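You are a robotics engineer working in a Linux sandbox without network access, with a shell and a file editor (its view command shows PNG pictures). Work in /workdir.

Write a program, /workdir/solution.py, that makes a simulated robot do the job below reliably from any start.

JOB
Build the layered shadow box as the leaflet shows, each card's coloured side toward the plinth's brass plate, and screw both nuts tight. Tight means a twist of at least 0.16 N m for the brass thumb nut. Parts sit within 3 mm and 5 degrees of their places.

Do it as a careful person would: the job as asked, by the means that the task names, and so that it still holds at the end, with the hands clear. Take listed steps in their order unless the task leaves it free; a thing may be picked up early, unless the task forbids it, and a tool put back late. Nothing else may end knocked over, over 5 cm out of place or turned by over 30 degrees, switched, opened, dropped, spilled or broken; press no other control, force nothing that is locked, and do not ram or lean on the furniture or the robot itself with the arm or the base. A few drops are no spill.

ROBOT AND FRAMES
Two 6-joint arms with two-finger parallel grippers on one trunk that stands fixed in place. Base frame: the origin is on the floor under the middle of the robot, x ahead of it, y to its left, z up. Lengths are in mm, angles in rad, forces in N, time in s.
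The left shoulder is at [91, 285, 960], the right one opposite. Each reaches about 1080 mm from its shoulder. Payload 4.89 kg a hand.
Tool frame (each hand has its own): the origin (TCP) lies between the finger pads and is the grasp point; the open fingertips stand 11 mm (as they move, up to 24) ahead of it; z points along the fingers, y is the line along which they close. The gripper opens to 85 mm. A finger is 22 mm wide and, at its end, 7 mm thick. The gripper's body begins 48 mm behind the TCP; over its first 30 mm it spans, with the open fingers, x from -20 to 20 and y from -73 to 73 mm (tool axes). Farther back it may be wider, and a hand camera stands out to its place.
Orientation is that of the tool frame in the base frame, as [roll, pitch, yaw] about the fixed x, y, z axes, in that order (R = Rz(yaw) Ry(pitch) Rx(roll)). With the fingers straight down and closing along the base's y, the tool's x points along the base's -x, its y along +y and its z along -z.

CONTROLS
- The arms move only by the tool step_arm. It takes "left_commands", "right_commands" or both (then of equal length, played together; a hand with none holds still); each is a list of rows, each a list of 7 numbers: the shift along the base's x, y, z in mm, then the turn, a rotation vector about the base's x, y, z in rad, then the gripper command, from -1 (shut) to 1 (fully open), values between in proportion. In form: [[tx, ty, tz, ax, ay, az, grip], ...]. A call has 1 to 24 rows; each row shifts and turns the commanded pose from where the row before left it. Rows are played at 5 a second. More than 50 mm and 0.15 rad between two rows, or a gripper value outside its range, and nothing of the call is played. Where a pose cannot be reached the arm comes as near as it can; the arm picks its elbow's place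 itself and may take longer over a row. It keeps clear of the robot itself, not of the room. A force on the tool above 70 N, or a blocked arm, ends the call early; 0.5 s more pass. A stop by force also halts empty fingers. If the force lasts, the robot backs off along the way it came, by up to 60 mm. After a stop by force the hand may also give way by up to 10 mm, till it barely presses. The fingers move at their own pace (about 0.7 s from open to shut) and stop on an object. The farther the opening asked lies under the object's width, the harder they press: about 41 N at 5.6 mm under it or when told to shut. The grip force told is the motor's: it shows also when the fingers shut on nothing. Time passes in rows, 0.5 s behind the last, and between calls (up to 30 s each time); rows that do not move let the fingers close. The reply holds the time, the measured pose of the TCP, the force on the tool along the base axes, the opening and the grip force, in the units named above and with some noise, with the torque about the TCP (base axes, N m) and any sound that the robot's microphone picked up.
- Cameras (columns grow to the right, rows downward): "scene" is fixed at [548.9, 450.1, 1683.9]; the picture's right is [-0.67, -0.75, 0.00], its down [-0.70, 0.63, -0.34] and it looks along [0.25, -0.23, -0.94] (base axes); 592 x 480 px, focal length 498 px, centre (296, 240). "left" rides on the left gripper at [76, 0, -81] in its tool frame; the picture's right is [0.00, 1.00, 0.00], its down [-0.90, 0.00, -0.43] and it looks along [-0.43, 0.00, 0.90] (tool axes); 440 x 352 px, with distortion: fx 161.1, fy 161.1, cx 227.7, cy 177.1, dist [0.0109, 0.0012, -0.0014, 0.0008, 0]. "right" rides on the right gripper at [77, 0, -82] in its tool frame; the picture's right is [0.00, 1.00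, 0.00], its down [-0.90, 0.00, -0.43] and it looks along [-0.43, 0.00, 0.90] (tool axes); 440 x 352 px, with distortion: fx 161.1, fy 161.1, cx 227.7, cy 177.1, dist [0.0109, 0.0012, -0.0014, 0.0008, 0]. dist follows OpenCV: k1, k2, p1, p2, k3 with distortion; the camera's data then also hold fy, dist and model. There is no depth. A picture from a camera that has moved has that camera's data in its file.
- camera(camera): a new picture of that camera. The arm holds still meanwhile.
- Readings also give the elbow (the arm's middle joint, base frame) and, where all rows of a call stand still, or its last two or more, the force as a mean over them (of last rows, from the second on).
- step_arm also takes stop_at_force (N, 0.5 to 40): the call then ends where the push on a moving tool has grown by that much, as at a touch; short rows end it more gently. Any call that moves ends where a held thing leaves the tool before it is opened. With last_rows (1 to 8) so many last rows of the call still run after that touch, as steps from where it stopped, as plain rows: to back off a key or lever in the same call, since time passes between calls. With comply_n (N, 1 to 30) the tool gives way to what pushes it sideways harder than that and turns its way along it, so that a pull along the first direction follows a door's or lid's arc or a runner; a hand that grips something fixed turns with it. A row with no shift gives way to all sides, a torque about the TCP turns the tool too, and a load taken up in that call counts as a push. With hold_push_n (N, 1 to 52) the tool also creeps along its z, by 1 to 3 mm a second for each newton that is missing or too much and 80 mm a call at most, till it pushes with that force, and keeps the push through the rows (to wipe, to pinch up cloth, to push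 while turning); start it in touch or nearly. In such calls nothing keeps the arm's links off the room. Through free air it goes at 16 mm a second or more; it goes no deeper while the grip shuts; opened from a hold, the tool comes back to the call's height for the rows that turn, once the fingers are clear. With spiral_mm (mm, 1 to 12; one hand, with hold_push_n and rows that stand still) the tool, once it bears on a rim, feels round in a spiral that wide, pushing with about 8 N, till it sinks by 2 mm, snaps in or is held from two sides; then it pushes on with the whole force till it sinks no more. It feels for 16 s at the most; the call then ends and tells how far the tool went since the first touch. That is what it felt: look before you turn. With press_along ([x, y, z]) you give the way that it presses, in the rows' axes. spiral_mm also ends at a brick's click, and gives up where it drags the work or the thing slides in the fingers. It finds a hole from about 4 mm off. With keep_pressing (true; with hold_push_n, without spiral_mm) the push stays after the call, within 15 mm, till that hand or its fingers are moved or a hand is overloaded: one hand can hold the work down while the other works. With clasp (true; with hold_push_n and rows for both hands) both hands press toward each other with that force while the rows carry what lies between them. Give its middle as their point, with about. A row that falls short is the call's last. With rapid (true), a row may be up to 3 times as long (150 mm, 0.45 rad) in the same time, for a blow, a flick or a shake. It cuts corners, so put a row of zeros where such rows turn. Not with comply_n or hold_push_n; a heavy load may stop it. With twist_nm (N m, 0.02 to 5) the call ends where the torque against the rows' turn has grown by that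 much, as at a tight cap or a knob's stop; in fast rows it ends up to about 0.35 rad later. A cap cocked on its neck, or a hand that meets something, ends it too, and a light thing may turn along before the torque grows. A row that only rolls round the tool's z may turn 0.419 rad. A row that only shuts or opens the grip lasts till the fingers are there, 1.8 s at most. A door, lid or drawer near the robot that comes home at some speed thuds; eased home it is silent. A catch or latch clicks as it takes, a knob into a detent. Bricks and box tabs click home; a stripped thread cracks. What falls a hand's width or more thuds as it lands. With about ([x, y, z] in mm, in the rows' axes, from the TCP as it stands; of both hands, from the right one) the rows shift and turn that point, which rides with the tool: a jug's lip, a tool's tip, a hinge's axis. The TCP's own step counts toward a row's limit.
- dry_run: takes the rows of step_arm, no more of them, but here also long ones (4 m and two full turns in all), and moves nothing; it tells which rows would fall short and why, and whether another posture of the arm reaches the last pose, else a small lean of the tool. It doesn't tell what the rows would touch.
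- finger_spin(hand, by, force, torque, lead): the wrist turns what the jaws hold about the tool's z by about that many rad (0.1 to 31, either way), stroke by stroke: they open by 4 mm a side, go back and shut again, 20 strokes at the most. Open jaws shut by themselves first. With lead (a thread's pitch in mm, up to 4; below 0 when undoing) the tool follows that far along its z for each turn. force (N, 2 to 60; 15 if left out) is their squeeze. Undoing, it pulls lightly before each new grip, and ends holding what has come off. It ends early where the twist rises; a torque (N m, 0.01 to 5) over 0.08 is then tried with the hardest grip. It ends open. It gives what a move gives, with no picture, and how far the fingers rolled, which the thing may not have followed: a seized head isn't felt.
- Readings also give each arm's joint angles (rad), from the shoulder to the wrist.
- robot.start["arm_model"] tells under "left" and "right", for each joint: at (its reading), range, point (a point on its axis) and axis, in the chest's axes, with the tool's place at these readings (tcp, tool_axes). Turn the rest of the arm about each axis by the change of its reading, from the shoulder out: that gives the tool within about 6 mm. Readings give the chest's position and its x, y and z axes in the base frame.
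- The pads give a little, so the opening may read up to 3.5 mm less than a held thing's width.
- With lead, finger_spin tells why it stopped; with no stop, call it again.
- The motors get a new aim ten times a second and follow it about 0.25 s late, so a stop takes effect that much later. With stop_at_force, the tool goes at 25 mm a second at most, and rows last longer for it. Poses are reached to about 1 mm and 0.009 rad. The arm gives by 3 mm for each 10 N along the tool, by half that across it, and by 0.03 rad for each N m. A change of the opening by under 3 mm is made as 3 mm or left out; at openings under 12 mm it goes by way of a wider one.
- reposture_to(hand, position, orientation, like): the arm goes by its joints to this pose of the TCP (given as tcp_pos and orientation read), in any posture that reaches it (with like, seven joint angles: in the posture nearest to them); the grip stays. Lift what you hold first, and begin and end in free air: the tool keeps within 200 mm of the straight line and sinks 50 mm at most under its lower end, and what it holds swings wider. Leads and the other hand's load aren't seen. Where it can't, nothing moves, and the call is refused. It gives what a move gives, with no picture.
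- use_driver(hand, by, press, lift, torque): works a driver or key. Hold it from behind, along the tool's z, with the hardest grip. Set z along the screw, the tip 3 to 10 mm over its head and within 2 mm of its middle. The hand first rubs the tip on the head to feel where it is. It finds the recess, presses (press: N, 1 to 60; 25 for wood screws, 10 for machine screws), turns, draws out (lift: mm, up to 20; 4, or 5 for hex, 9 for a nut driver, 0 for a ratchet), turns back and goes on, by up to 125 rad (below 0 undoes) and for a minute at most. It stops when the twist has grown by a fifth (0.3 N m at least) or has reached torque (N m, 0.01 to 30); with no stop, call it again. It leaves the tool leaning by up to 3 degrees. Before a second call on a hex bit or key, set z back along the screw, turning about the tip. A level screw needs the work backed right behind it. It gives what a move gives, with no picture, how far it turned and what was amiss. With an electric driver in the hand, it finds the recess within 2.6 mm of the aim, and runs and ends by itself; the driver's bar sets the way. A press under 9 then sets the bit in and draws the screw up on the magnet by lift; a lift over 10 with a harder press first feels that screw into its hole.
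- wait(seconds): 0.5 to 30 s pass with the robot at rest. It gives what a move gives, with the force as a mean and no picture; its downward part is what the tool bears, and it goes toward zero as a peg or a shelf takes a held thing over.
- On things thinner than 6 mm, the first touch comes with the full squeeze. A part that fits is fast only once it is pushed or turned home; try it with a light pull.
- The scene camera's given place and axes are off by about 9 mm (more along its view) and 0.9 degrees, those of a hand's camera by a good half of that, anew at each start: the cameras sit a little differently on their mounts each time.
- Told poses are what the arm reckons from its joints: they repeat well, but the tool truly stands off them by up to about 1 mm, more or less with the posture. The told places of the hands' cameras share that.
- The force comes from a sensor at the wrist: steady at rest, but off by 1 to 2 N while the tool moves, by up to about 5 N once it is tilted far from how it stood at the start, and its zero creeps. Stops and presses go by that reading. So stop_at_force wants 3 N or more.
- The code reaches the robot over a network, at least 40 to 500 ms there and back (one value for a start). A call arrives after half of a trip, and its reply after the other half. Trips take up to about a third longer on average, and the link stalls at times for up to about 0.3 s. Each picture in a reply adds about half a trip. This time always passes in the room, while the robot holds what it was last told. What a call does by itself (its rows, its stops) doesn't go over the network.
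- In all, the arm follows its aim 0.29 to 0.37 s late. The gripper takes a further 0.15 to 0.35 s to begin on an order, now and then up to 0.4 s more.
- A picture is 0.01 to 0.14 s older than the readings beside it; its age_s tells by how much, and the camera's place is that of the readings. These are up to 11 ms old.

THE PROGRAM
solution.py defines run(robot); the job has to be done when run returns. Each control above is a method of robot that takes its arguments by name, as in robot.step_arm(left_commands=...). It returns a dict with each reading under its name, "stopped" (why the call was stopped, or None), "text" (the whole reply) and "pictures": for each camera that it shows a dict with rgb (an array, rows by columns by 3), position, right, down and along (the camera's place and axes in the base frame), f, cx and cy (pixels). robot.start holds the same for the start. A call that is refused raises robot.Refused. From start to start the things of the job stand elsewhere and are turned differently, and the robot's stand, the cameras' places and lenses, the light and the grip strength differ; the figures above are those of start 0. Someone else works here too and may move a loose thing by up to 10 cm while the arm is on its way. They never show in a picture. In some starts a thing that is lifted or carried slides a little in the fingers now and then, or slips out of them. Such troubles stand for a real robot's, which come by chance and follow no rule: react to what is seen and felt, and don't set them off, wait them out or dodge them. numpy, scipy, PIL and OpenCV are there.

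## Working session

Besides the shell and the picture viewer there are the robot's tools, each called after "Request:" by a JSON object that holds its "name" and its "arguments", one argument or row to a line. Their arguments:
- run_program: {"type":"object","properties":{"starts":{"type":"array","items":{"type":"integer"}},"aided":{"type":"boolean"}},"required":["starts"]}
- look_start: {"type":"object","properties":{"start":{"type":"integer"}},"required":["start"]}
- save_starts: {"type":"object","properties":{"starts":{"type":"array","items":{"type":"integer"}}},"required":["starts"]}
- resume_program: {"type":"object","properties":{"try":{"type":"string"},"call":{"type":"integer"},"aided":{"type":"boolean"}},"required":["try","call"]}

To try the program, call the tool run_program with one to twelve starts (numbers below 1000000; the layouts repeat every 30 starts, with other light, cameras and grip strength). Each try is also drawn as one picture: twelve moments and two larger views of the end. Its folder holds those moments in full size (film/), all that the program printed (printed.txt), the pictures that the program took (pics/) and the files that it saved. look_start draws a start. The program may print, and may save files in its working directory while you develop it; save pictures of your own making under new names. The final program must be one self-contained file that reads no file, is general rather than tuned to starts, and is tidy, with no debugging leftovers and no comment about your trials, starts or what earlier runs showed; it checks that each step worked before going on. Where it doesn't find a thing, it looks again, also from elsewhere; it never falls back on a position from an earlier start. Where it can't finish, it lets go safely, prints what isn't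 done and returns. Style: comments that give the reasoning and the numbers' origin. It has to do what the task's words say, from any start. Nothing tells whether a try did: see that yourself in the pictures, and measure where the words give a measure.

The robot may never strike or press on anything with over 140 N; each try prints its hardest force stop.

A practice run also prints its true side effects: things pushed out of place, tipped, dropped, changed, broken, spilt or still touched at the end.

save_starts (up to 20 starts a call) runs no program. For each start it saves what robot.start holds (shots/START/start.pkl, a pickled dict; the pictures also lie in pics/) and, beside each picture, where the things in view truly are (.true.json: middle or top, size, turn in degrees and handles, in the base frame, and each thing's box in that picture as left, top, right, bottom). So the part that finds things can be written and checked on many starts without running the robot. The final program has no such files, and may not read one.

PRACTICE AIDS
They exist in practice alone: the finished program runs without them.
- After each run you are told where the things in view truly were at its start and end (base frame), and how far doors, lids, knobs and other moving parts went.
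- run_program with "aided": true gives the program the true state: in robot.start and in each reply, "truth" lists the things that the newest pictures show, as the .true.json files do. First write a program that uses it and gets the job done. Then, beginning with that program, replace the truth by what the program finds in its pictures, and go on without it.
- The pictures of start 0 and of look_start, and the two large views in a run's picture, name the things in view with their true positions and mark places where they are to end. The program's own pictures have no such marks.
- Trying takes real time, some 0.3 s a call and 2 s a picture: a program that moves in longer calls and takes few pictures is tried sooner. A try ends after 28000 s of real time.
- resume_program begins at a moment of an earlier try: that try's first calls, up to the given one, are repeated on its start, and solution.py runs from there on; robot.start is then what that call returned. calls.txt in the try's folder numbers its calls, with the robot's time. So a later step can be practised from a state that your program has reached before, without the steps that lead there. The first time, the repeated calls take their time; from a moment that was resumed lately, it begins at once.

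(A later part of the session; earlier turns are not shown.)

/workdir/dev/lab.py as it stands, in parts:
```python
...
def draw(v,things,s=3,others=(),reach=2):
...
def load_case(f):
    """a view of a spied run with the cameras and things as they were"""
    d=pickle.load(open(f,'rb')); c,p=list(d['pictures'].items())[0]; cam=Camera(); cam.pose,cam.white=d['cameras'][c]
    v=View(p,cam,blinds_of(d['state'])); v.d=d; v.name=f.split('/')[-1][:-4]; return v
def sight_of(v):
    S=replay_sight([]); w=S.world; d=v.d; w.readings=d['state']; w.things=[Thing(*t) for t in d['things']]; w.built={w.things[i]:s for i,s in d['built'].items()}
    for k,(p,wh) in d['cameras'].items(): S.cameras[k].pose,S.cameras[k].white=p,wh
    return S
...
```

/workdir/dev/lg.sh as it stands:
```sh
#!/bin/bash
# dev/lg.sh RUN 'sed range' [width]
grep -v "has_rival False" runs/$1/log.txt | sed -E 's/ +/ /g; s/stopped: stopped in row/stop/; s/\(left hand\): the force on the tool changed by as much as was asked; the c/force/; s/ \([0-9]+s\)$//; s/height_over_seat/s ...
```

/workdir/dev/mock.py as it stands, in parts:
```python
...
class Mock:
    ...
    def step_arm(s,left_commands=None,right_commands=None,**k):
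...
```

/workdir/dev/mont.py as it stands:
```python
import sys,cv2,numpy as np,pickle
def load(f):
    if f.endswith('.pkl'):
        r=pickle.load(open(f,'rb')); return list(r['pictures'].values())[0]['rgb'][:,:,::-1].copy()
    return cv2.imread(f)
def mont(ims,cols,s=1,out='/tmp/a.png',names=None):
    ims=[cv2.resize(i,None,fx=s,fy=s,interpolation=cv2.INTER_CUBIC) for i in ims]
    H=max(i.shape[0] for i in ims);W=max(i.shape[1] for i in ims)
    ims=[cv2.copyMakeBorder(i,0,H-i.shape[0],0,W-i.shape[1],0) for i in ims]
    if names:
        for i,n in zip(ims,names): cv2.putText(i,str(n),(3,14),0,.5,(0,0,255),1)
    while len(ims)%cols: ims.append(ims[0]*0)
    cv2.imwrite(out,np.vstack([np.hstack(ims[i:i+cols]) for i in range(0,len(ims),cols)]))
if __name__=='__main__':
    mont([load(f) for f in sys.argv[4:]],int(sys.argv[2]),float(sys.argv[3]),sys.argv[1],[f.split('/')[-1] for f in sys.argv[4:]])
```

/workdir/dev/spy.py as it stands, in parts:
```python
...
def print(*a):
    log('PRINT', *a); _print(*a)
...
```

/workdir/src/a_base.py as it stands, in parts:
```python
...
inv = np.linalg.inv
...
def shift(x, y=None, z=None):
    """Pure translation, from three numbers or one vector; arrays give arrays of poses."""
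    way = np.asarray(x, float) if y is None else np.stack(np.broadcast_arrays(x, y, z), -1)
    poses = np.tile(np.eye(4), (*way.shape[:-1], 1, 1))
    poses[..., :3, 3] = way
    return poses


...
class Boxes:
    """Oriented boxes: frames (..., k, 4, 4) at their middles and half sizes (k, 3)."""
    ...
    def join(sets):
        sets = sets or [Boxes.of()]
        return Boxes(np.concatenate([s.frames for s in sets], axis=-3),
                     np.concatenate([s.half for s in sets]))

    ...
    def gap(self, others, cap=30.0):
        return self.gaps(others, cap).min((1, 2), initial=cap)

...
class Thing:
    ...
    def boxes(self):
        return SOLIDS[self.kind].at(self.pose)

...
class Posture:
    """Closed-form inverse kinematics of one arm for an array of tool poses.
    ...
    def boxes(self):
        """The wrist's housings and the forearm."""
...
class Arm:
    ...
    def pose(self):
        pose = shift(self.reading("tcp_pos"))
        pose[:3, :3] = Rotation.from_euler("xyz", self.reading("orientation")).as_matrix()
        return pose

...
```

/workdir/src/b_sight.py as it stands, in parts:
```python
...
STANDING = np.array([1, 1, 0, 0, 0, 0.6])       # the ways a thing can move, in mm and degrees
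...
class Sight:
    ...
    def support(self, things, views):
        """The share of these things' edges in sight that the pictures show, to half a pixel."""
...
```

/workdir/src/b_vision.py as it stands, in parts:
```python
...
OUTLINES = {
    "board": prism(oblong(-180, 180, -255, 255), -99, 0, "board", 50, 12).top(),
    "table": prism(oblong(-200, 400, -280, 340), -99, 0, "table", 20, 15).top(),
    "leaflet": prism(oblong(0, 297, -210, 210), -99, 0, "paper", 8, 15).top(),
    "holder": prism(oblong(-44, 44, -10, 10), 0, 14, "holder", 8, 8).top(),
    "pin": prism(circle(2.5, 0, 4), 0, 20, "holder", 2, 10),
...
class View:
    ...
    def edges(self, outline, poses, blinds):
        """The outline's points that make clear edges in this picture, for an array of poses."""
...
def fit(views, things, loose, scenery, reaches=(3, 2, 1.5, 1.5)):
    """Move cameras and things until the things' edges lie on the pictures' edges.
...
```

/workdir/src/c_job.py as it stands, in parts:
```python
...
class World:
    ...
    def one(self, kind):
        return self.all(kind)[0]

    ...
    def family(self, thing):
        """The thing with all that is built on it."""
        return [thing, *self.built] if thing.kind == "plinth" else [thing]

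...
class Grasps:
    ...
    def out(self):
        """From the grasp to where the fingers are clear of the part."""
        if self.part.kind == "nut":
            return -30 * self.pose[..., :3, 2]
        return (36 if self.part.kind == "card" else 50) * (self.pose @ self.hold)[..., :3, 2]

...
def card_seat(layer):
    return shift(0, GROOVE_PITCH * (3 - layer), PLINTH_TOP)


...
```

```bash
cd /workdir && dev/lg.sh 016_start129 '1,200p' 150 | grep -A8 "calibrate_right" ; echo ======; dev/lg.sh 016_start133 '1,300p' 150 | grep -A9 "confirm.*pane" | head -12; echo ...; dev/lg.sh 016_start133 '1,300p' 150 | tail -9; echo =====;  dev/lg.sh 016_start124 '8,40p' 150
```

```text
t=210 #20 calibrate_right sup 0.53
t=216 #21 confirm True yellow card [840.1 487. 799. ] yaw -90.0 tilt 0.2 | err [ 0.1 -0. -0. ] yaw -90.0 tilt 0 sup 0.34
t=229 #23 check_load yellow card [905.7 338.8 941.8] yaw -88.5 tilt 0.6 | err [ 0.7 2.8 -0.2] yaw -88.0 tilt 0 sup 0.50
t=232 #25 check_load yellow card [905.7 339.1 941.5] yaw -88.5 tilt 0.7 | err [ 0.7 3.1 -0.5] yaw -88.0 tilt 0 sup 0.55
t=235 #27 check_load yellow card [905.7 339.2 941.6] yaw -88.5 tilt 0.7 | err [ 0.7 3.2 -0.4] yaw -88.0 tilt 0 sup 0.53
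t=238 #29 check_load yellow card [905.7 339.2 941.6] yaw -88.5 tilt 0.7 | err [ 0.7 3.2 -0.4] yaw -88.0 tilt 0 sup 0.54
PRINT Trying again, because the yellow card does not come to rest over its place.
t=242 #31 check_load yellow card [905.6 339.4 943.5] yaw -88.5 tilt 0.8 | err [ 0.6 3.4 -0.5] yaw -88.0 tilt 0 sup 0.50
t=245 #33 check_load yellow card [905.6 339.3 943.3] yaw -88.4 tilt 0.7 | err [ 0.6 3.3 -0.7] yaw -88.0 tilt 0 sup 0.54
======
t=430 #47 confirm True clear pane [861.5 123.4 799. ] yaw -90.0 tilt 0.2 | err [-0.5 0.4 -0. ] yaw -90.0 tilt 0 sup 0.47
t=449 #49 check_load clear pane [881. 317.8 930.4] yaw 86.1 tilt 0.4 | err [ 0. 0.8 -5.6] yaw 86.0 tilt 0 sup 0.42
t=452 #51 check_load clear pane [879.4 316.5 926.4] yaw 86.0 tilt 0.2 | err [ -0.6 0.5 -14.6] yaw 86.0 tilt 1 sup 0.43
t=455 #53 check_load clear pane [879.6 317.9 926.8] yaw 86.0 tilt 0.0 | err [ -0.4 0.9 -24.2] yaw 86.0 tilt 1 sup 0.46
t=457 #55 check_load clear pane [880.1 316.4 926.7] yaw 86.0 tilt 0.4 | err [ -0.9 0.4 -33.3] yaw 86.0 tilt 1 sup 0.44
PRINT Trying again, because the clear pane does not come to rest over its place.
t=461 #57 check_load clear pane [880.2 317.9 926.7] yaw 86.0 tilt 0.5 | err [ -1.8 0.9 -43.3] yaw 86.0 tilt 1 sup 0.44
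t=464 #59 check_load clear pane [879.4 317.4 926.9] yaw 85.9 tilt 0.3 | err [ -1.6 0.4 -52.1] yaw 86.0 tilt 1 sup 0.40
t=467 #61 check_load clear pane [879. 318. 930.3] yaw 85.9 tilt 0.2 | err [ -2. 1. -57.7] yaw 86.0 tilt 1 sup 0.40
t=470 #63 check_load clear pane [880.3 317.5 926.9] yaw 85.9 tilt 0.3 | err [ -2.7 0.5 -67.1] yaw 86.0 tilt 1 sup 0.38
...
t=488 #75 check_load clear pane [879.7 317.3 926.8] yaw 86.0 tilt 0.2 | err [ -2.3 -1.7 -122.2] yaw 86.0 tilt 2 sup 0.41
t=491 #77 check_load clear pane [880.3 318. 926.8] yaw 85.9 tilt 0.3 | err [ -1.7 -2. -131.2] yaw 86.0 tilt 2 sup 0.41
t=494 #79 check_load clear pane [879. 317.6 926.6] yaw 85.9 tilt 0.3 | err [ -2. -1.4 -133.4] yaw 86.0 tilt 2 sup 0.42
PRINT Trying again, because the clear pane does not come to rest over its place.
t=497 #81 check_load clear pane [879.8 317.5 926.9] yaw 85.7 tilt 0.9 | err [ -0.2 -2.5 -140.1] yaw 86.0 tilt 2 sup 0.41
PRINT Trying again, because no free way for the left arm.
PRINT Trying again, because no free way for the left arm.
PRINT Stopped, because six attempts with the clear pane have failed. Not fitted: clear pane, roof, nut, nut.
 t=517.6 stop 7 force tcp [858.4 117.7 869.3]
=====
t=26 #5 match True nut [602.3 509.7 749.4] yaw -138.2 tilt 28.1 | err [ 1.3 -0.3 0.4] yaw 160.0 tilt 22 sup 0.85 [295.92, 0.82, 314.95, 0.85, 28.11]
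t=62 #7 match True nut [601.3 510.1 749. ] yaw 180.0 tilt 17.5 | err [ 0.3 0.1 -0. ] yaw 160.0 tilt 22 sup 0.90 [649.66, 0.84, 718.88, 0.9, 17.52]
t=62 #7 match True nut [818. 556.7 747.5] yaw -2.7 tilt 0.0 | err [-0. -0.3 0.5] yaw 111.0 tilt 0 sup 0.79 [227.81, 0.79, 226.93, 0.79, 1.47]
t=72 #9 match True nut [818.4 557. 747.5] yaw -0.4 tilt 0.0 | err [ 0.4 -0. 0.5] yaw 111.0 tilt 0 sup 0.90 [433.82, 0.91, 433.13, 0.9, 1.44]
t=80 #10 confirm True wall [659.7 73. 799.5] yaw -0.1 tilt 0.0 | err [ 0.7 -0. 0.5] yaw 0.0 tilt 0 sup 0.82
t=96 #11 check_load wall [856.5 323. 955.2] yaw -89.6 tilt 0.5 | err [0.5 1. 0.2] yaw -89.0 tilt 1 sup 0.59
 t=106.8 stop 24 (left hand): the force on the tool changed by as much as was asked; the tcp [856.2 324.7 894. ]
PRINT Trying again, because the wall slipped out of the fingers.
 t=112.2 stop 6 (left hand): the held thing left the tool; the commanded pose is now the tcp [838.8 271.2 930.8]
t=112 #12 find_again raised wall [856.9 325.4 799.5] yaw -89.9 tilt 0.5 | err [-56.1 -7.6 -65.5] yaw -133.0 tilt 18 sup 0.59
PRINT Stopped, because the left arm was stopped in row 6 (left hand): the held thing left the tool; the commanded pose is now the measured one. Not fi
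```

```bash
cd /workdir && dev/lg.sh 016_start122 '8,40p' 190; ls runs/016_start122 | grep pkl | tail -n +6 | tr '\n' ' '; cat > /tmp/m.py <<'EOF'
import sys,glob,pickle,cv2,numpy as np
ims=[]
for a in sys.argv[2:]:
    run,n=a.split(':')
    for k in n.split(','):
        f=glob.glob(f'/workdir/runs/{run}/{int(k):03d}_*.pkl')[0]; d=pickle.load(open(f,'rb')); im=list(d['pictures'].values())[0]['rgb'][...,::-1].copy()
        cv2.putText(im,f'{run[-3:]}:{k}',(4,14),0,.5,(0,255,255),1); ims.append(im)
c=int(sys.argv[1])
while len(ims)%c: ims.append(0*ims[0])
cv2.imwrite('/tmp/v.png',np.vstack([np.hstack(ims[i:i+c]) for i in range(0,len(ims),c)]))
EOF
python /tmp/m.py 4 016_start122:1,6,7,8,9,10,11,12,13,14,15,16
```

```text
t=27 #5 match True wall [716.2 73.5 799.5] yaw -179.8 tilt 0.0 | err [-2.8 0.5 0.5] yaw 180.0 tilt 0 sup 0.46
t=63 #7 match True wall [717.9 73.4 799.5] yaw 179.8 tilt 0.0 | err [-1.1 0.4 0.5] yaw 180.0 tilt 0 sup 0.42
t=63 #7 match True nut [641.7 508.4 756.5] yaw -0.3 tilt 0.0 | err [-1.3 -0.6 0.5] yaw 99.0 tilt 0 sup 0.91 [603.86, 0.91, 602.52, 0.91, 1.3]
t=76 #9 match True nut [641.7 508.2 756.5] yaw 0.3 tilt 0.0 | err [-1.3 -0.8 0.5] yaw 99.0 tilt 0 sup 0.91 [644.71, 0.91, 643.41, 0.91, 1.05]
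t=76 #9 match False nut [916.2 443.6 851.5] yaw -0.8 tilt 0.0 | err [-43.8 -54.4 95.5] yaw -178.0 tilt 0 sup 0.00 [0.0, 0.0, 0.0, 0.0, 41.84]
t=76 #9 match False nut [918.6 453. 851.5] yaw -0.9 tilt 0.0 | err [-41.4 -45. 95.5] yaw -178.0 tilt 0 sup 0.00 [0.0, 0.0, 0.0, 0.0, 50.31]
t=82 #10 match False nut [920.2 445.4 851.5] yaw -1.3 tilt 0.0 | err [-39.8 -52.6 95.5] yaw -178.0 tilt 0 sup 0.00 [0.0, 0.0, 0.0, 0.0, 40.0]
t=82 #10 match False nut [916.4 447.4 851.5] yaw 0.5 tilt 42.3 | err [-43.6 -50.6 95.5] yaw -178.0 tilt 0 sup 0.00 [-27.75, 0.0, 0.0, 0.0, 42.34]
t=89 #11 match False nut [913. 474. 765.5] yaw 1.3 tilt 0.0 | err [-47. -24. 9.5] yaw -178.0 tilt 0 sup 0.00 [0.0, 0.0, 0.0, 0.0, 40.0]
t=95 #12 match False nut [929.1 378.8 756.5] yaw -0.7 tilt 0.0 | err [ -30.9 -119.2 0.5] yaw -178.0 tilt 0 sup 0.00 [0.0, 0.0, 0.0, 0.0, 56.49]
t=95 #12 match False nut [929.6 377.7 756.5] yaw 3.5 tilt 0.0 | err [ -30.4 -120.3 0.5] yaw -178.0 tilt 0 sup 0.00 [0.0, 0.0, 0.0, 0.0, 60.8]
t=103 #13 match False nut [929.5 374.8 756.5] yaw 1.7 tilt 0.0 | err [ -30.5 -123.2 0.5] yaw -178.0 tilt 0 sup 0.00 [0.0, 0.0, 0.0, 0.0, 77.48]
t=103 #13 match False nut [929.5 378.8 756.5] yaw 0.0 tilt 0.0 | err [ -30.5 -119.2 0.5] yaw -178.0 tilt 0 sup 0.00 [0.0, 0.0, 0.0, 0.0, 46.81]
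t=103 #13 match False nut [929.1 370.7 756.5] yaw -2.1 tilt 0.0 | err [ -30.9 -127.3 0.5] yaw -178.0 tilt 0 sup 0.00 [0.0, 0.0, 0.0, 0.0, 61.1]
PRINT Stopped, because the nut is nowhere to be seen. Not fitted: all parts.
005_calibrate_left.pkl 006_look_closely_left.pkl 007_look_closely_left.pkl 008_look_closely_left.pkl 009_look_closely_left.pkl 010_hunt_left.pkl 011_hunt_left.pkl 012_hunt_left.pkl 013_hunt_left.pkl 014_hunt_left.pkl Traceback (most recent call last):
  File "/tmp/m.py", line 6, in <module>
    f=glob.glob(f'/workdir/runs/{run}/{int(k):03d}_*.pkl')[0]; d=pickle.load(open(f,'rb')); im=list(d['pictures'].values())[0]['rgb'][...,::-1].copy()
      ~~~~~~~~~~~~~~~~~~~~~~~~~~~~~~~~~~~~~~~~~~~~~~~~~~~~^^^
IndexError: list index out of range
```

View /tmp/v.png

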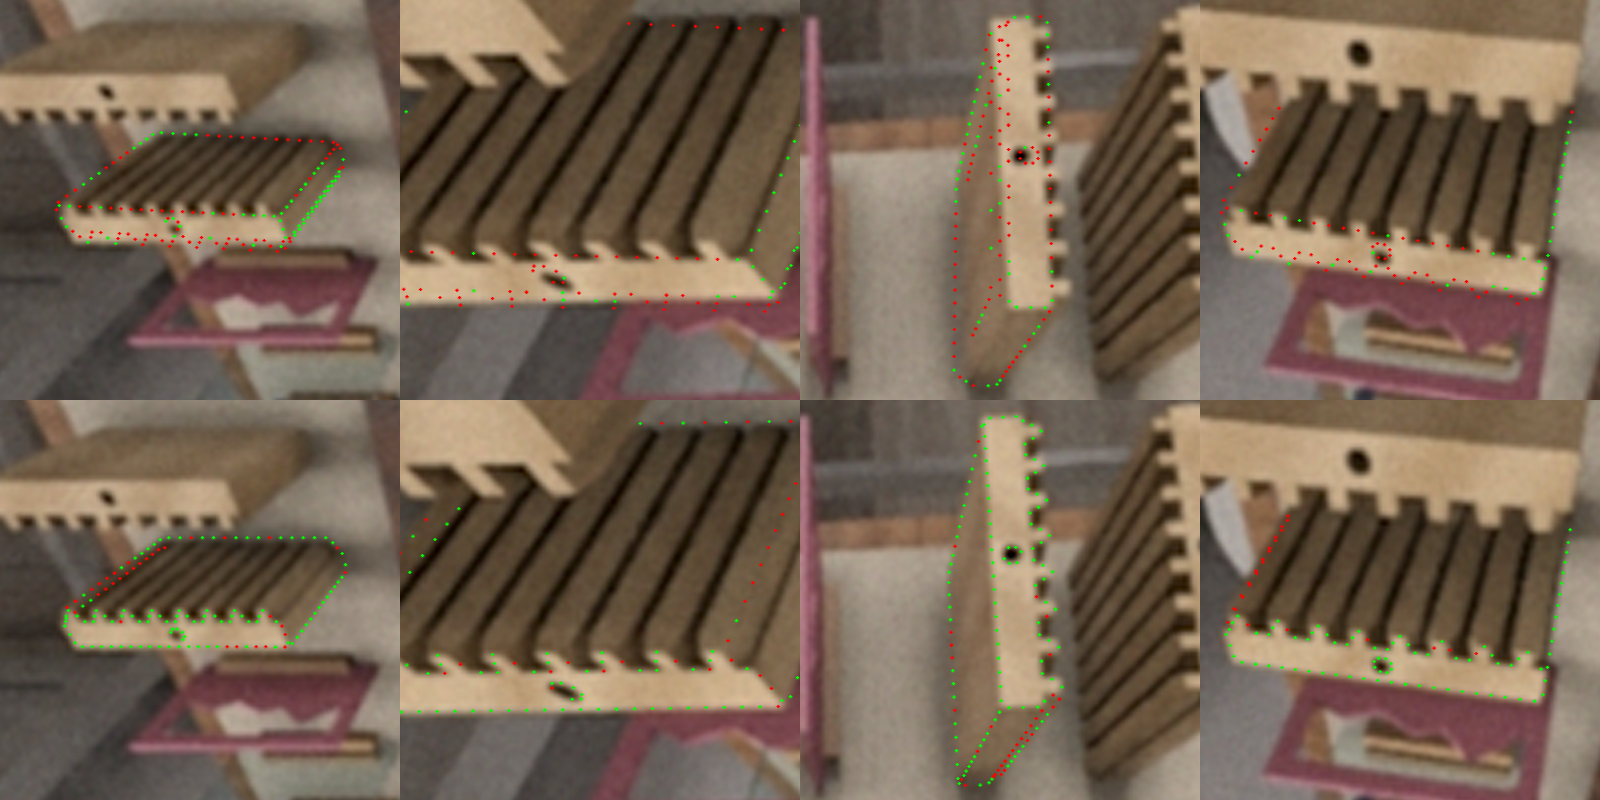

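```bash
cd /workdir && python /tmp/m.py 3 016_start122:2,10,11,12,13,14
```

```text
(no output)
```

View /tmp/v.png

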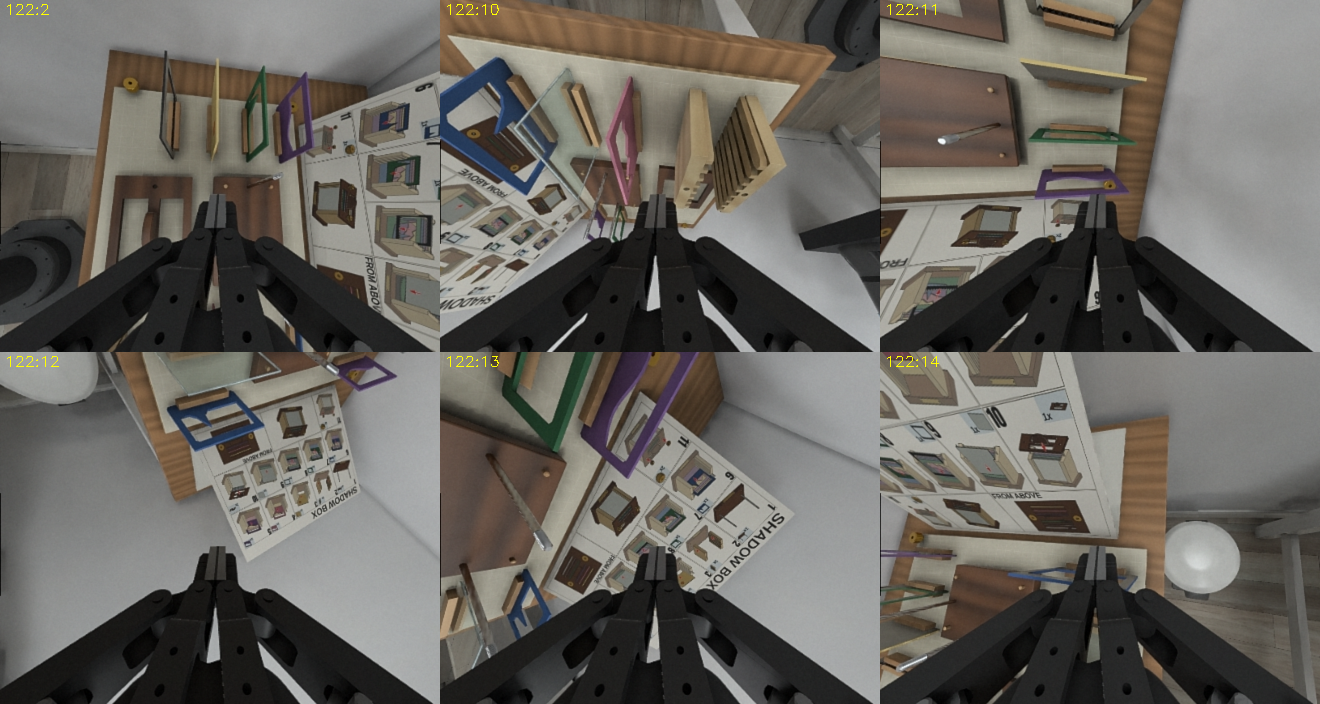

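```bash
cd /workdir && cat > /tmp/v.py <<'EOF'
exec(open('/workdir/dev/lab.py').read())
ims=[]; sc=float(sys.argv[1])
for a in sys.argv[2:]:
  run,ns=a.split(':')
  for n in ns.split(','):
    f=glob.glob(f'/workdir/runs/{run}/{int(n):03d}_*.pkl')[0]; v=load_case(f); S=sight_of(v); w=S.world
    show=[w.things[v.d['load']]] if v.d['load'] is not None else [t for t in w.things if t.kind in('plinth','wall','roof','card')]
    ims.append(draw(v,show,sc,[t for t in w.things if t not in show]))
while len(ims)%2: ims.append(0*ims[0])
cv2.imwrite('/tmp/v.png',np.vstack([np.hstack(ims[i:i+2]) for i in range(0,len(ims),2)]))
EOF
rm -f /tmp/v.png; python /tmp/v.py 1.8 016_start133:48,49 016_start127:35,36
```

```text
(no output)
```

View /tmp/v.png

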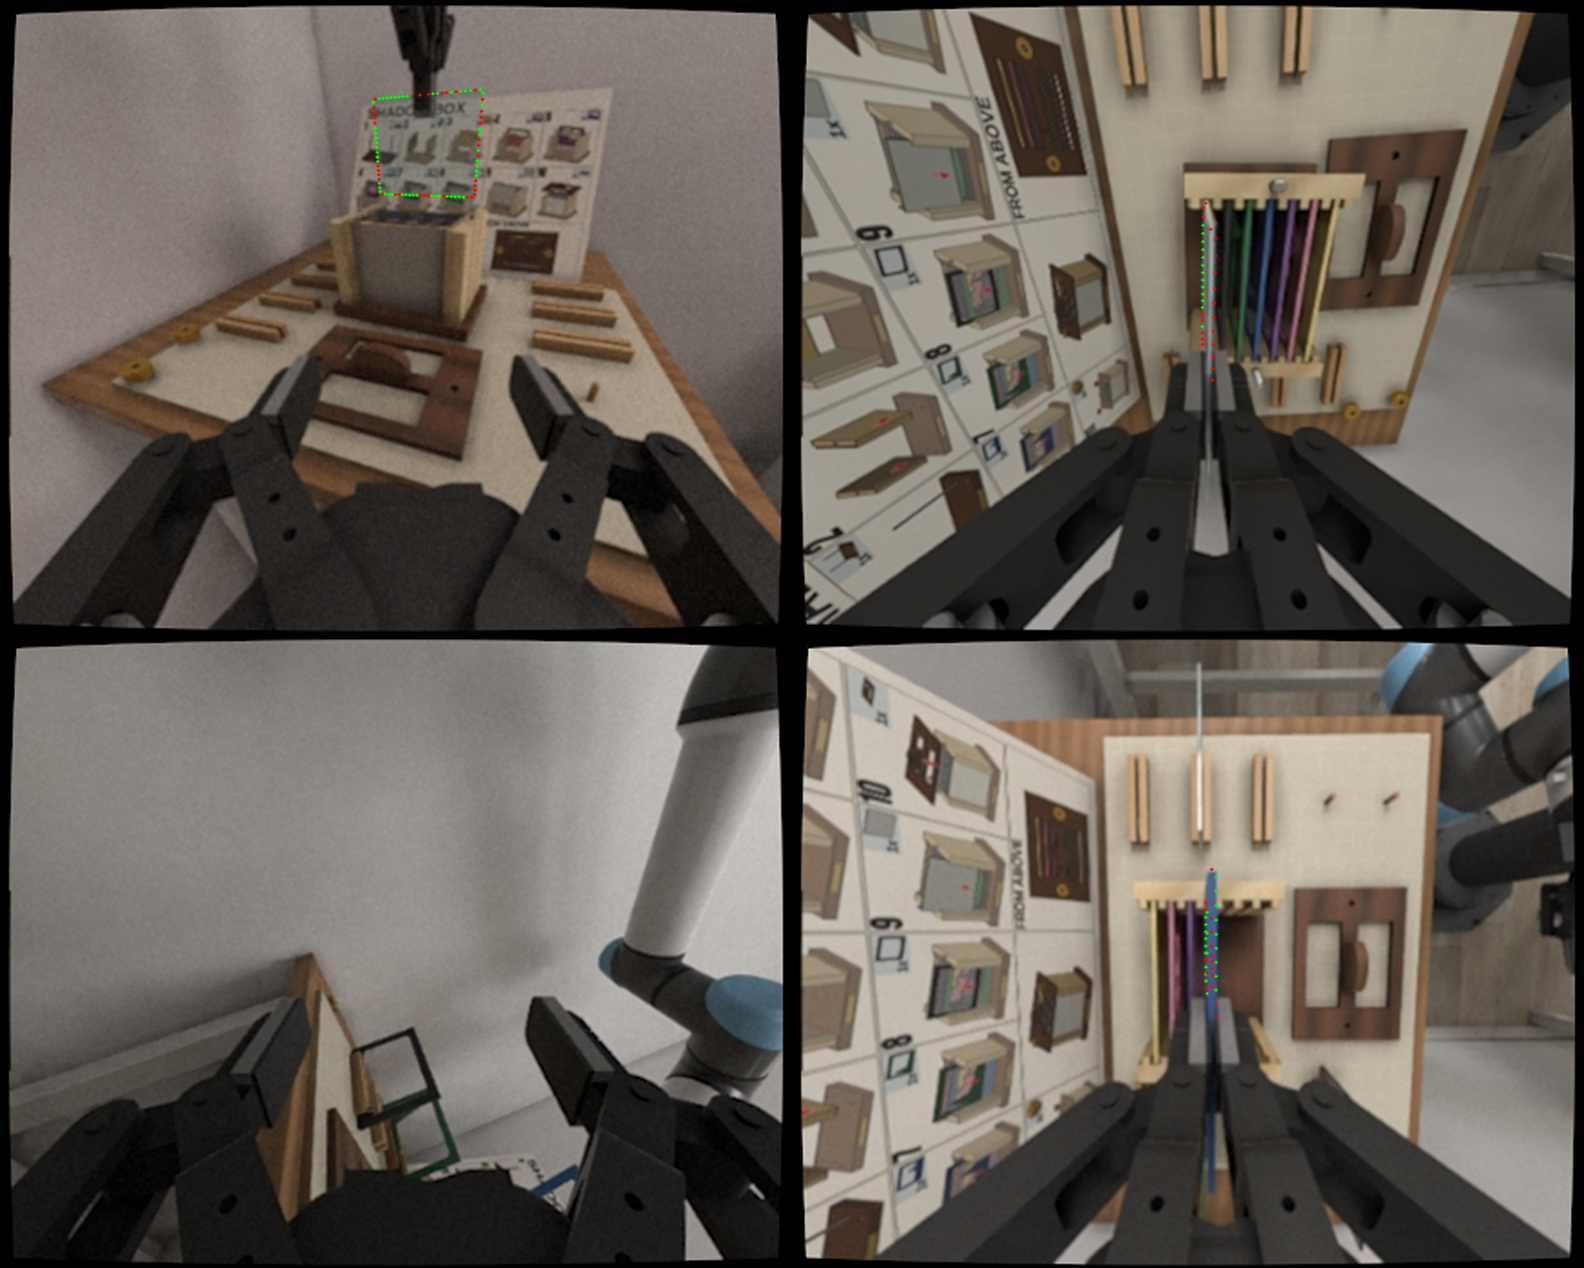

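```bash
cd /workdir && dev/lg.sh 016_start128 '1,300p' 150 | grep -A12 "confirm True roof" | cut -c1-140; dev/lg.sh 016_start137 '1,300p' 150 | grep -A14 "confirm True roof"| cut -c1-140; cat > /tmp/s3.py <<'EOF'
exec(open('/workdir/dev/lab.py').read())
for run in ('016_start127','016_start128','016_start137','015_start108'):
    fs=sorted(glob.glob(f'/workdir/runs/{run}/*.pkl')); out=[]
    for f in fs:
        d=pickle.load(open(f,'rb'))
        if len(d['built'])<10 or 'hunt' in f: continue
        v=load_case(f); S=sight_of(v); w=S.world; pl=w.one('plinth'); fam=w.family(pl)
        main=[t for t in fam if t.kind in('plinth','wall','roof')]
        fit([v],main,{tuple(fam):2.5*STANDING},w.things)
        n=lambda ts:sum(len(v.edges(OUTLINES[t.name],t.pose[None],Boxes.join([o.boxes for o in w.things if o is not t])).seen) for t in ts)
        out.append(v.name[:8]+' '+' '.join(f"{k[0]}{S.support([t for t in fam if t.kind==k],[v]):.2f}/{n([t for t in fam if t.kind==k])}" for k in('plinth','wall','card','roof')))
    print(run,*out[:12],sep='\n  ')
EOF
python /tmp/s3.py
```

```text
t=451 #53 confirm True roof [694.5 305.3 768. ] yaw -90.0 tilt 0.0 | err [ 0.5 0.3 -0. ] yaw -90.0 tilt 0 sup 0.52
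t=475 #55 check_load roof [855.5 305.2 924.6] yaw -90.3 tilt 0.4 | err [0.5 0.2 0.6] yaw -90.0 tilt 1 sup 0.53
t=492 #57 seat 2.3 roof [855.7 306. 889. ] yaw -90.5 tilt 0.0 | err [-0.3 1. -2. ] yaw -91.0 tilt 2 sup 0.48
t=509 #58 confirm True nut [600.6 396.3 749.8] yaw 100.0 tilt 37.0 | err [ 0.6 0.3 -0.2] yaw 165.0 tilt 42 sup 0.89
 t=519.8 stop 13 (left hand): the held thing left the tool; the commanded pose is now the tcp [670.3 308.1 806.1]
t=520 #58 stage_nut raised nut [669.8 304.1 781.8] yaw -179.6 tilt 0.2 | err [ 69.8 -91.9 31.8] yaw 165.0 tilt 42 sup 0.00
PRINT Trying again, because the nut slipped out of the fingers.
t=526 #60 find_again nut [660.2 321.4 756.5] yaw -0.1 tilt 0.0 | err [-0.8 0.4 0.5] yaw -123.0 tilt 0 sup 0.92 [643.59, 0.91, 644.13, 0.92, 
t=531 #61 confirm True nut [660.8 321.7 756.5] yaw 0.0 tilt 0.0 | err [-0.2 0.7 0.5] yaw -123.0 tilt 0 sup 0.94
t=556 #64 match False plinth [855.7 306. 819.5] yaw -90.5 tilt 0.0 | err [ 0.7 1. -0.5] yaw -90.0 tilt 0 sup 0.20
t=563 #65 match False plinth [855.7 306. 819.5] yaw -90.5 tilt 0.0 | err [ 0.7 1. -0.5] yaw -90.0 tilt 0 sup 0.25
t=563 #65 match False plinth [855.7 306. 819.5] yaw -90.5 tilt 0.0 | err [ 0.7 1. -0.5] yaw -90.0 tilt 0 sup 0.25
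t=576 #66 match False plinth [855.7 306. 819.5] yaw -90.5 tilt 0.0 | err [ 0.7 1. -0.5] yaw -90.0 tilt 0 sup 0.27
t=426 #52 confirm True roof [685.6 214.2 768. ] yaw -176.2 tilt 0.0 | err [0.6 0.2 0. ] yaw -176.0 tilt 0 sup 0.64
t=451 #54 check_load roof [853.3 258.7 925.4] yaw -89.9 tilt 0.3 | err [ 0.3 -0.3 0.4] yaw -90.0 tilt 0 sup 0.55
t=466 #56 seat 0.4 roof [853.8 260.4 889. ] yaw -89.8 tilt 0.0 | err [-0.2 0.4 -0. ] yaw -90.0 tilt 0 sup 0.52
t=481 #57 confirm True nut [613.5 318.2 756.5] yaw -1.6 tilt 0.0 | err [0.5 0.2 0.5] yaw 60.0 tilt 0 sup 0.91
t=491 #58 check_load nut [853.7 329.5 905.7] yaw -0.0 tilt 1.9 | err [ 1.7 0.5 -1.3] yaw 62.0 tilt 0 sup 0.85
t=493 #59 check_load nut [854. 331.2 907.4] yaw -0.0 tilt 3.2 | err [ 1. 0.2 -0.6] yaw 62.0 tilt 2 sup 0.85
t=495 #60 check_load nut [853.5 330.3 906.5] yaw 0.0 tilt 0.4 | err [ 0.5 0.3 -0.5] yaw 62.0 tilt 4 sup 0.85
 t=503.7 stop 11 (left hand): the force on the tool changed by as much as was asked; the tcp [852.3 328.4 916.3]
t=515 #60 feel_for_rod nut [859.8 335.2 890.9] yaw -0.9 tilt 0.3 | err [ 6.8 5.2 -16.1] yaw 62.0 tilt 4 sup 0.00
 t=516.2 stop 3 force tcp [858.2 334.4 910.3]
t=678 #60 spin ('o the torque asked for', 6.0) sup 0.00
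t=693 #64 match False plinth [854.1 260.1 819.5] yaw -89.9 tilt 0.0 | err [-4.9 -5.9 -0.5] yaw -89.0 tilt 0 sup 0.24
t=700 #65 match False plinth [854.1 260.1 819.5] yaw -89.9 tilt 0.0 | err [-4.9 -5.9 -0.5] yaw -89.0 tilt 0 sup 0.11
t=700 #65 match False plinth [854.1 260.1 819.5] yaw -89.9 tilt 0.0 | err [-4.9 -5.9 -0.5] yaw -89.0 tilt 0 sup 0.06
t=710 #66 match False plinth [854.1 260.1 819.5] yaw -89.9 tilt 0.0 | err [-4.9 -5.9 -0.5] yaw -89.0 tilt 0 sup 0.29
016_start127
  071_look p0.34/58 w0.51/22 c0.13/99 r0.33/184
  072_look p0.34/83 w0.52/87 c0.07/24 r0.20/193
016_start128
  056_watc p0.47/121 w0.59/89 c0.47/22 r0.24/204
  057_view p0.02/6 w0.03/4 c0.11/230 r0.38/194
  058_conf p0.47/23 w0.46/21 c0.00/0 r0.00/0
  059_look p0.22/63 w0.53/35 c0.04/25 r0.00/0
  060_look p0.22/91 w0.44/57 c0.29/40 r0.17/45
  061_conf p0.21/13 w0.00/0 c0.00/0 r0.00/0
  062_view p0.58/47 w0.07/14 c0.11/109 r0.26/228
  063_look p0.17/137 w0.58/81 c0.16/42 r0.17/233
  064_look p0.24/77 w0.35/57 c0.55/23 r0.13/196
016_start137
  055_watc p0.46/121 w0.57/90 c0.57/23 r0.39/211
  056_view p0.07/6 w0.04/6 c0.34/227 r0.61/199
  057_conf p0.00/0 w0.00/0 c0.00/0 r0.00/0
  058_view p0.70/47 w0.12/13 c0.44/102 r0.47/218
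  059_view p0.67/46 w0.17/13 c0.38/105 r0.44/221
  060_view p0.48/47 w0.28/17 c0.40/106 r0.46/215
  061_look p0.05/33 w0.02/10 c0.07/245 r0.14/251
  062_look p0.01/1 w0.00/0 c0.04/157 r0.08/212
  063_look p0.24/138 w0.19/83 c0.07/44 r0.09/245
  064_look p0.21/82 w0.28/54 c0.05/24 r0.07/183
015_start108
  058_view p0.11/6 w0.04/5 c0.31/207 r0.53/194
  059_conf p0.00/0 w0.00/0 c0.00/0 r0.00/0
  060_look p0.62/61 w0.05/16 c0.02/24 r0.00/0
  061_look p0.36/98 w0.19/55 c0.26/49 r0.17/91
  062_conf p0.59/26 w0.00/0 c0.01/15 r0.00/0
  063_view p0.45/46 w0.23/11 c0.28/101 r0.47/211
  064_view p0.30/47 w0.32/13 c0.29/102 r0.51/209
  065_look p0.74/37 w0.06/7 c0.31/256 r0.63/245
  066_look p0.01/2 w0.00/6 c0.07/259 r0.51/195
  067_conf p0.00/0 w0.00/0 c0.00/0 r0.00/0
  068_look p0.39/22 w0.23/15 c0.00/0 r0.00/0
  069_look p0.38/87 w0.35/29 c0.16/15 r0.14/4
```

```bash
cd /workdir && cat > /tmp/b1.py <<'EOF'
exec(open('/workdir/dev/lab.py').read())
for run,ns in (('016_start129',(20,22,23,25)),('016_start139',(20,)),('016_start128',(22,))):
  for n in ns:
    f=glob.glob(f'/workdir/runs/{run}/{n:03d}_*.pkl')[0]; v=load_case(f); S=sight_of(v); w=S.world; s=v.d['state']
    for a in (w.left,w.right):
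        P=Posture(a.side,a.pose[None]); print(run[-3:],n,a.hand,a.pose[:3,3],a.pose[:3,2],'stretch',P.stretch,'roll',P.roll,'skew',P.skew,'wrist',P.wrist[0],np.array(s[a.hand+'_joint angles']))
    if v.d['load'] is not None:
        pl=w.one('plinth'); g=shift(117*Z)@pl.pose@card_seat(0)@inv(v.d['hold']); P=Posture(1,g[None]); print('   goal',g[:3,3],g[:3,2],P.stretch,P.roll,P.skew,P.wrist, 'gap to right',w.left.boxes(g[None],3).gap(Boxes(w.right.boxes().frames[0],w.right.boxes().half),300))
EOF
python /tmp/b1.py; sed -n '60,80p' runs/016_start129/calls.txt | cut -c1-220
```

```text
129 20 left [878.7 238.1 899.3] [-0. -0. -1.] stretch [750.57] roll [5.4] skew [0.1] wrist [ 786.65  371.05 1141.48] [0.06 0.94 0.   0.81 1.75 1.57 0.09]
129 20 right [588.5  47.  950.9] [ 0.61 -0.36 -0.71] stretch [578.34] roll [62.66] skew [42.78] wrist [ 459.84  -25.06 1096.49] [ 0.77  0.59  0.    1.57  2.42  2.32 -1.09]
129 22 left [905.6 335.2 995.9] [-0.    0.18 -0.98] stretch [794.59] roll [88.83] skew [10.08] wrist [ 805.67  419.03 1234.48] [-0.01  0.99  0.    0.47  1.46  1.75 -1.55]
129 22 right [588.9  48.1 950.8] [ 0.61 -0.35 -0.71] stretch [578.11] roll [63.25] skew [42.67] wrist [ 459.72  -25.01 1095.72] [ 0.77  0.59  0.    1.57  2.43  2.32 -1.1 ]
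   goal [918.34 305.27 988.95] [-0.01  0.17 -0.98] [809.66] [86.18] [9.98] [[ 823.38  392.87 1228.44]] gap to right [160]
129 23 left [905.6 335.2 995.9] [-0.    0.18 -0.98] stretch [794.59] roll [88.83] skew [10.08] wrist [ 805.67  419.03 1234.48] [-0.01  0.99  0.    0.47  1.46  1.75 -1.55]
129 23 right [588.9  48.1 950.8] [ 0.61 -0.35 -0.71] stretch [578.11] roll [63.25] skew [42.67] wrist [ 459.72  -25.01 1095.72] [ 0.77  0.59  0.    1.57  2.43  2.32 -1.1 ]
   goal [918.34 305.27 988.95] [-0.01  0.17 -0.98] [809.66] [86.18] [9.98] [[ 823.38  392.87 1228.44]] gap to right [160]
129 25 left [905.6 335.2 995.9] [-0.    0.18 -0.98] stretch [794.59] roll [88.83] skew [10.08] wrist [ 805.67  419.03 1234.48] [-0.01  0.99  0.    0.47  1.46  1.75 -1.55]
129 25 right [588.9  48.  950.7] [ 0.61 -0.35 -0.71] stretch [578.] roll [63.25] skew [42.66] wrist [ 459.7   -25.11 1095.61] [ 0.77  0.59  0.    1.57  2.43  2.31 -1.1 ]
   goal [918.11 301.69 990.09] [-0.01  0.19 -0.98] [810.56] [85.78] [10.7] [[ 823.88  387.   1229.08]] gap to right [157]
139 20 left [897.5 353.3 989.1] [-0.    0.18 -0.98] stretch [781.86] roll [91.69] skew [10.09] wrist [ 794.64  434.89 1227.2 ] [-0.03  0.94  0.    0.59  1.53  1.75 -1.6 ]
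139 20 right [606.  268.8 856.7] [ 0.94  0.32 -0.09] stretch [689.] roll [175.41] skew [32.32] wrist [470.27 103.21 779.3 ] [ 0.9   1.29  0.    1.14  3.89  2.13 -3.06]
   goal [897.75 353.51 988.95] [-0.    0.17 -0.98] [781.08] [91.74] [10.] [[ 793.96  435.38 1226.75]] gap to right [229]
128 22 left [897.  301.7 933.3] [ 0.    0.17 -0.99] stretch [770.11] roll [88.52] skew [9.69] wrist [ 799.81  390.93 1171.93] [ 0.03  0.96  0.    0.68  1.64  1.74 -1.54]
128 22 right [605.9 220.7 856.4] [ 0.94  0.32 -0.1 ] stretch [647.4] roll [175.25] skew [29.81] wrist [465.72  51.36 780.17] [ 0.85  1.23  0.    1.31  4.    2.09 -3.06]
60 167.9 s step_arm
61 168.0 s camera
62 174.3 s step_arm
63 174.4 s camera
64 175.7 s step_arm
65 178.7 s step_arm
66 180.3 s step_arm
67 182.0 s step_arm
68 186.6 s step_arm
69 186.7 s camera
70 188.3 s step_arm
71 189.5 s step_arm
72 190.7 s step_arm
73 191.8 s step_arm
74 197.4 s step_arm
75 199.2 s step_arm
76 200.6 s step_arm
77 202.2 s step_arm
78 202.2 s camera
79 208.5 s step_arm
80 209.5 s step_arm
```

```bash
cd /workdir && sed -n '76,100p' runs/016_start129/calls.txt | tr '\n' ';'; python - <<'EOF'
import pickle,glob,numpy as np
q=[]
for f in glob.glob('/workdir/runs/01[0-6]_start*/*.pkl'):
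    if np.random.rand()<.5:
        s=pickle.load(open(f,'rb'))['state']; q.append((s['left_joint angles'][3],f[14:],s['left_tcp_pos']))
q.sort(); print(*q[:6],sep='\n')
EOF
cat > solution.py <<'EOF'
import numpy as np
def run(robot):
    s=robot.start
    print(s['text'][:700])
    r=robot.dry_run(left_commands=[[4,-10,-2,0,0,0,-1]]*3); print(r['text'][:900])
    r=robot.dry_run(right_commands=[[0,20,-10,0,0,0,1]]*5); print(r['text'][:900])
    r=robot.step_arm(left_commands=[[4,-10,-2,0,0,0,-1]]*3); print(r['text'][:700])
EOF
```

```text
76 200.6 s step_arm;77 202.2 s step_arm;78 202.2 s camera;79 208.5 s step_arm;80 209.5 s step_arm;81 209.6 s camera;82 216.3 s step_arm;83 216.4 s camera;84 217.7 s step_arm;85 218.9 s step_arm;86 221.5 s step_arm;87 223.0 s step_arm;88 224.6 s step_arm;89 228.0 s step_arm;90 229.0 s step_arm;91 229.1 s camera;92 229.2 s camera;93 231.0 s step_arm;94 232.1 s step_arm;95 232.2 s camera;96 232.3 s camera;97 234.1 s step_arm;98 235.1 s step_arm;99 235.2 s camera;100 235.4 s camera;(0.021, '016_start133/078_watch_right.pkl', [880.7, 322.5, 1113.2])
(0.021, '016_start133/079_views_of_left.pkl', [880.7, 322.5, 1113.2])
(0.023, '016_start133/076_watch_right.pkl', [881.9, 322.9, 1111.4])
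(0.086, '016_start133/080_watch_right.pkl', [879.7, 322.9, 1120.1])
(0.086, '016_start133/081_views_of_left.pkl', [879.7, 322.9, 1120.1])
(0.206, '016_start133/074_watch_right.pkl', [881.6, 322.0, 1102.5])
```

Request:
{"name": "resume_program", "arguments": {
  "try": "016_start129",
  "call": 90
}}

```text
start 129: the program ran to its end; ended at 230 s after 3 calls; force stops 0; side effects: scene sky is still touched; picture: runs/017_start129/film.png
truly, at the start (base frame, mm): weighted plinth middle [905.0, 305.0, 820.0], turned -90.0 degrees; grooved side wall middle [769.0, 123.0, 799.0], turned 180.0 degrees; grooved side wall middle [709.0, 123.0, 799.0], turned 0.0 degrees; yellow sky card middle [840.0, 487.0, 799.0], turned -90.0 degrees; pink mountain card middle [845.0, 123.0, 799.0], turned -90.0 degrees; purple hill card middle [980.0, 487.0, 799.0], turned -90.0 degrees; blue sail card middle [980.0, 123.0, 799.0], turned -90.0 degrees; green tree card middle [910.0, 487.0, 799.0], turned -90.0 degrees; black grass card middle [770.0, 487.0, 799.0], turned -90.0 degrees; clear pane middle [912.0, 123.0, 799.0], turned -90.0 degrees; crested roof middle [744.0, 305.0, 768.0], turned -90.0 degrees; brass thumb nut middle [948.0, 514.0, 756.0], turned 10.0 degrees; brass thumb nut middle [727.0, 516.0, 756.0], turned 81.0 degrees
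truly, at the end (base frame, mm): weighted plinth middle [876.0, 305.0, 820.0], turned -88.0 degrees; grooved side wall middle [879.0, 238.0, 819.0], turned 92.0 degrees; grooved side wall middle [873.0, 371.0, 819.0], turned -88.0 degrees; yellow sky card middle [905.0, 336.0, 942.0], turned -88.0 degrees; pink mountain card middle [845.0, 123.0, 799.0], turned -90.0 degrees; purple hill card middle [980.0, 487.0, 799.0], turned -90.0 degrees; blue sail card middle [980.0, 123.0, 799.0], turned -90.0 degrees; green tree card middle [910.0, 487.0, 799.0], turned -90.0 degrees; black grass card middle [770.0, 487.0, 799.0], turned -90.0 degrees; clear pane middle [912.0, 123.0, 799.0], turned -90.0 degrees; crested roof middle [744.0, 305.0, 768.0], turned -90.0 degrees; brass thumb nut middle [948.0, 514.0, 756.0], turned 10.0 degrees; brass thumb nut middle [727.0, 516.0, 756.0], turned 81.0 degrees; cream project board middle [840.0, 305.0, 754.0], turned -90.0 degrees; shadow box leaflet middle [1129.0, 305.0, 873.0], turned -90.0 degrees
t: 229.0
left_tcp_pos: [905.7, 334.9, 995.8]
left_orientation: [3.142, -0.176, 1.599]
left_ft_force: [-0.1, 0.3, -0.1]
left_wrist_torque: [-0.04, 0.0, 0.0]
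left_opening: 2.8
left_finger_force: 27.6
left_joint angles: [-0.007, 0.993, 0.0, 0.469, 1.457, 1.747, -1.55]
left_elbow: [415.9, 415.9, 1192.1]
right_tcp_pos: [588.9, 48.2, 950.6]
right_orientation: [-2.497, -0.482, -1.539]
right_ft_force: [0.8, -0.5, 0.2]
right_wrist_torque: [0.02, 0.13, -0.07]
right_opening: 85.2
right_finger_force: 0.1
right_joint angles: [0.768, 0.588, 0.0, 1.571, 2.429, 2.316, -1.105]
right_elbow: [225.1, -250.9, 1313.0]
right hand out of reach, approached as far as the arm can: row 1 (row 1: the arm would meet the 
left hand would fall short: row 1, 2, 3 (row 1: the arm would meet the other arm; short by 11.0 mm and 0.0 rad; no clear posture reaches the last pose from here; it does with the tool turned by [0.0, -0.262, -0.052] rad about the base axes)
right hand would fall short: row 1, 2, 3, 4, 5 (row 1: the arm would meet the other arm; short by 22.0 mm and 0.0 rad; no clear posture reaches the last pose from here; it does with the tool turned by [0.0, -0.227, 0.122] rad about the base axes)
t: 230.1
left_tcp_pos: [905.7, 334.9, 995.7]
left_orientation: [3.142, -0.176, 1.599]
left_ft_force: [-0.3, 0.2, 0.0]
left_wrist_torque: [-0.02, -0.03, -0.02]
left_opening: 2.8
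left_finger_force: 27.6
left_joint angles: [-0.009, 0.993, 0.0, 0.469, 1.457, 1.747, -1.55]
left_elbow: [415.9, 415.9, 1192.1]
left hand out of reach, approached as far as the arm can: row 1 (row 1: the arm would meet the other arm; short by 11.0 mm and 0.0 rad)
right_tcp_pos: [588.9, 48.1, 950.5]
right_orientation: [-2.497, -0.482, -1.539]
right_ft_force: [0.7, -0.5, 0.2]
right_wrist_torque: [0.02, 0.12, -0.06]
right_opening: 85.2
right_finger_force: 0.0
right_joint angles: [0.768, 0.588, 0.0, 1.571, 2.429, 2.314, -1
```

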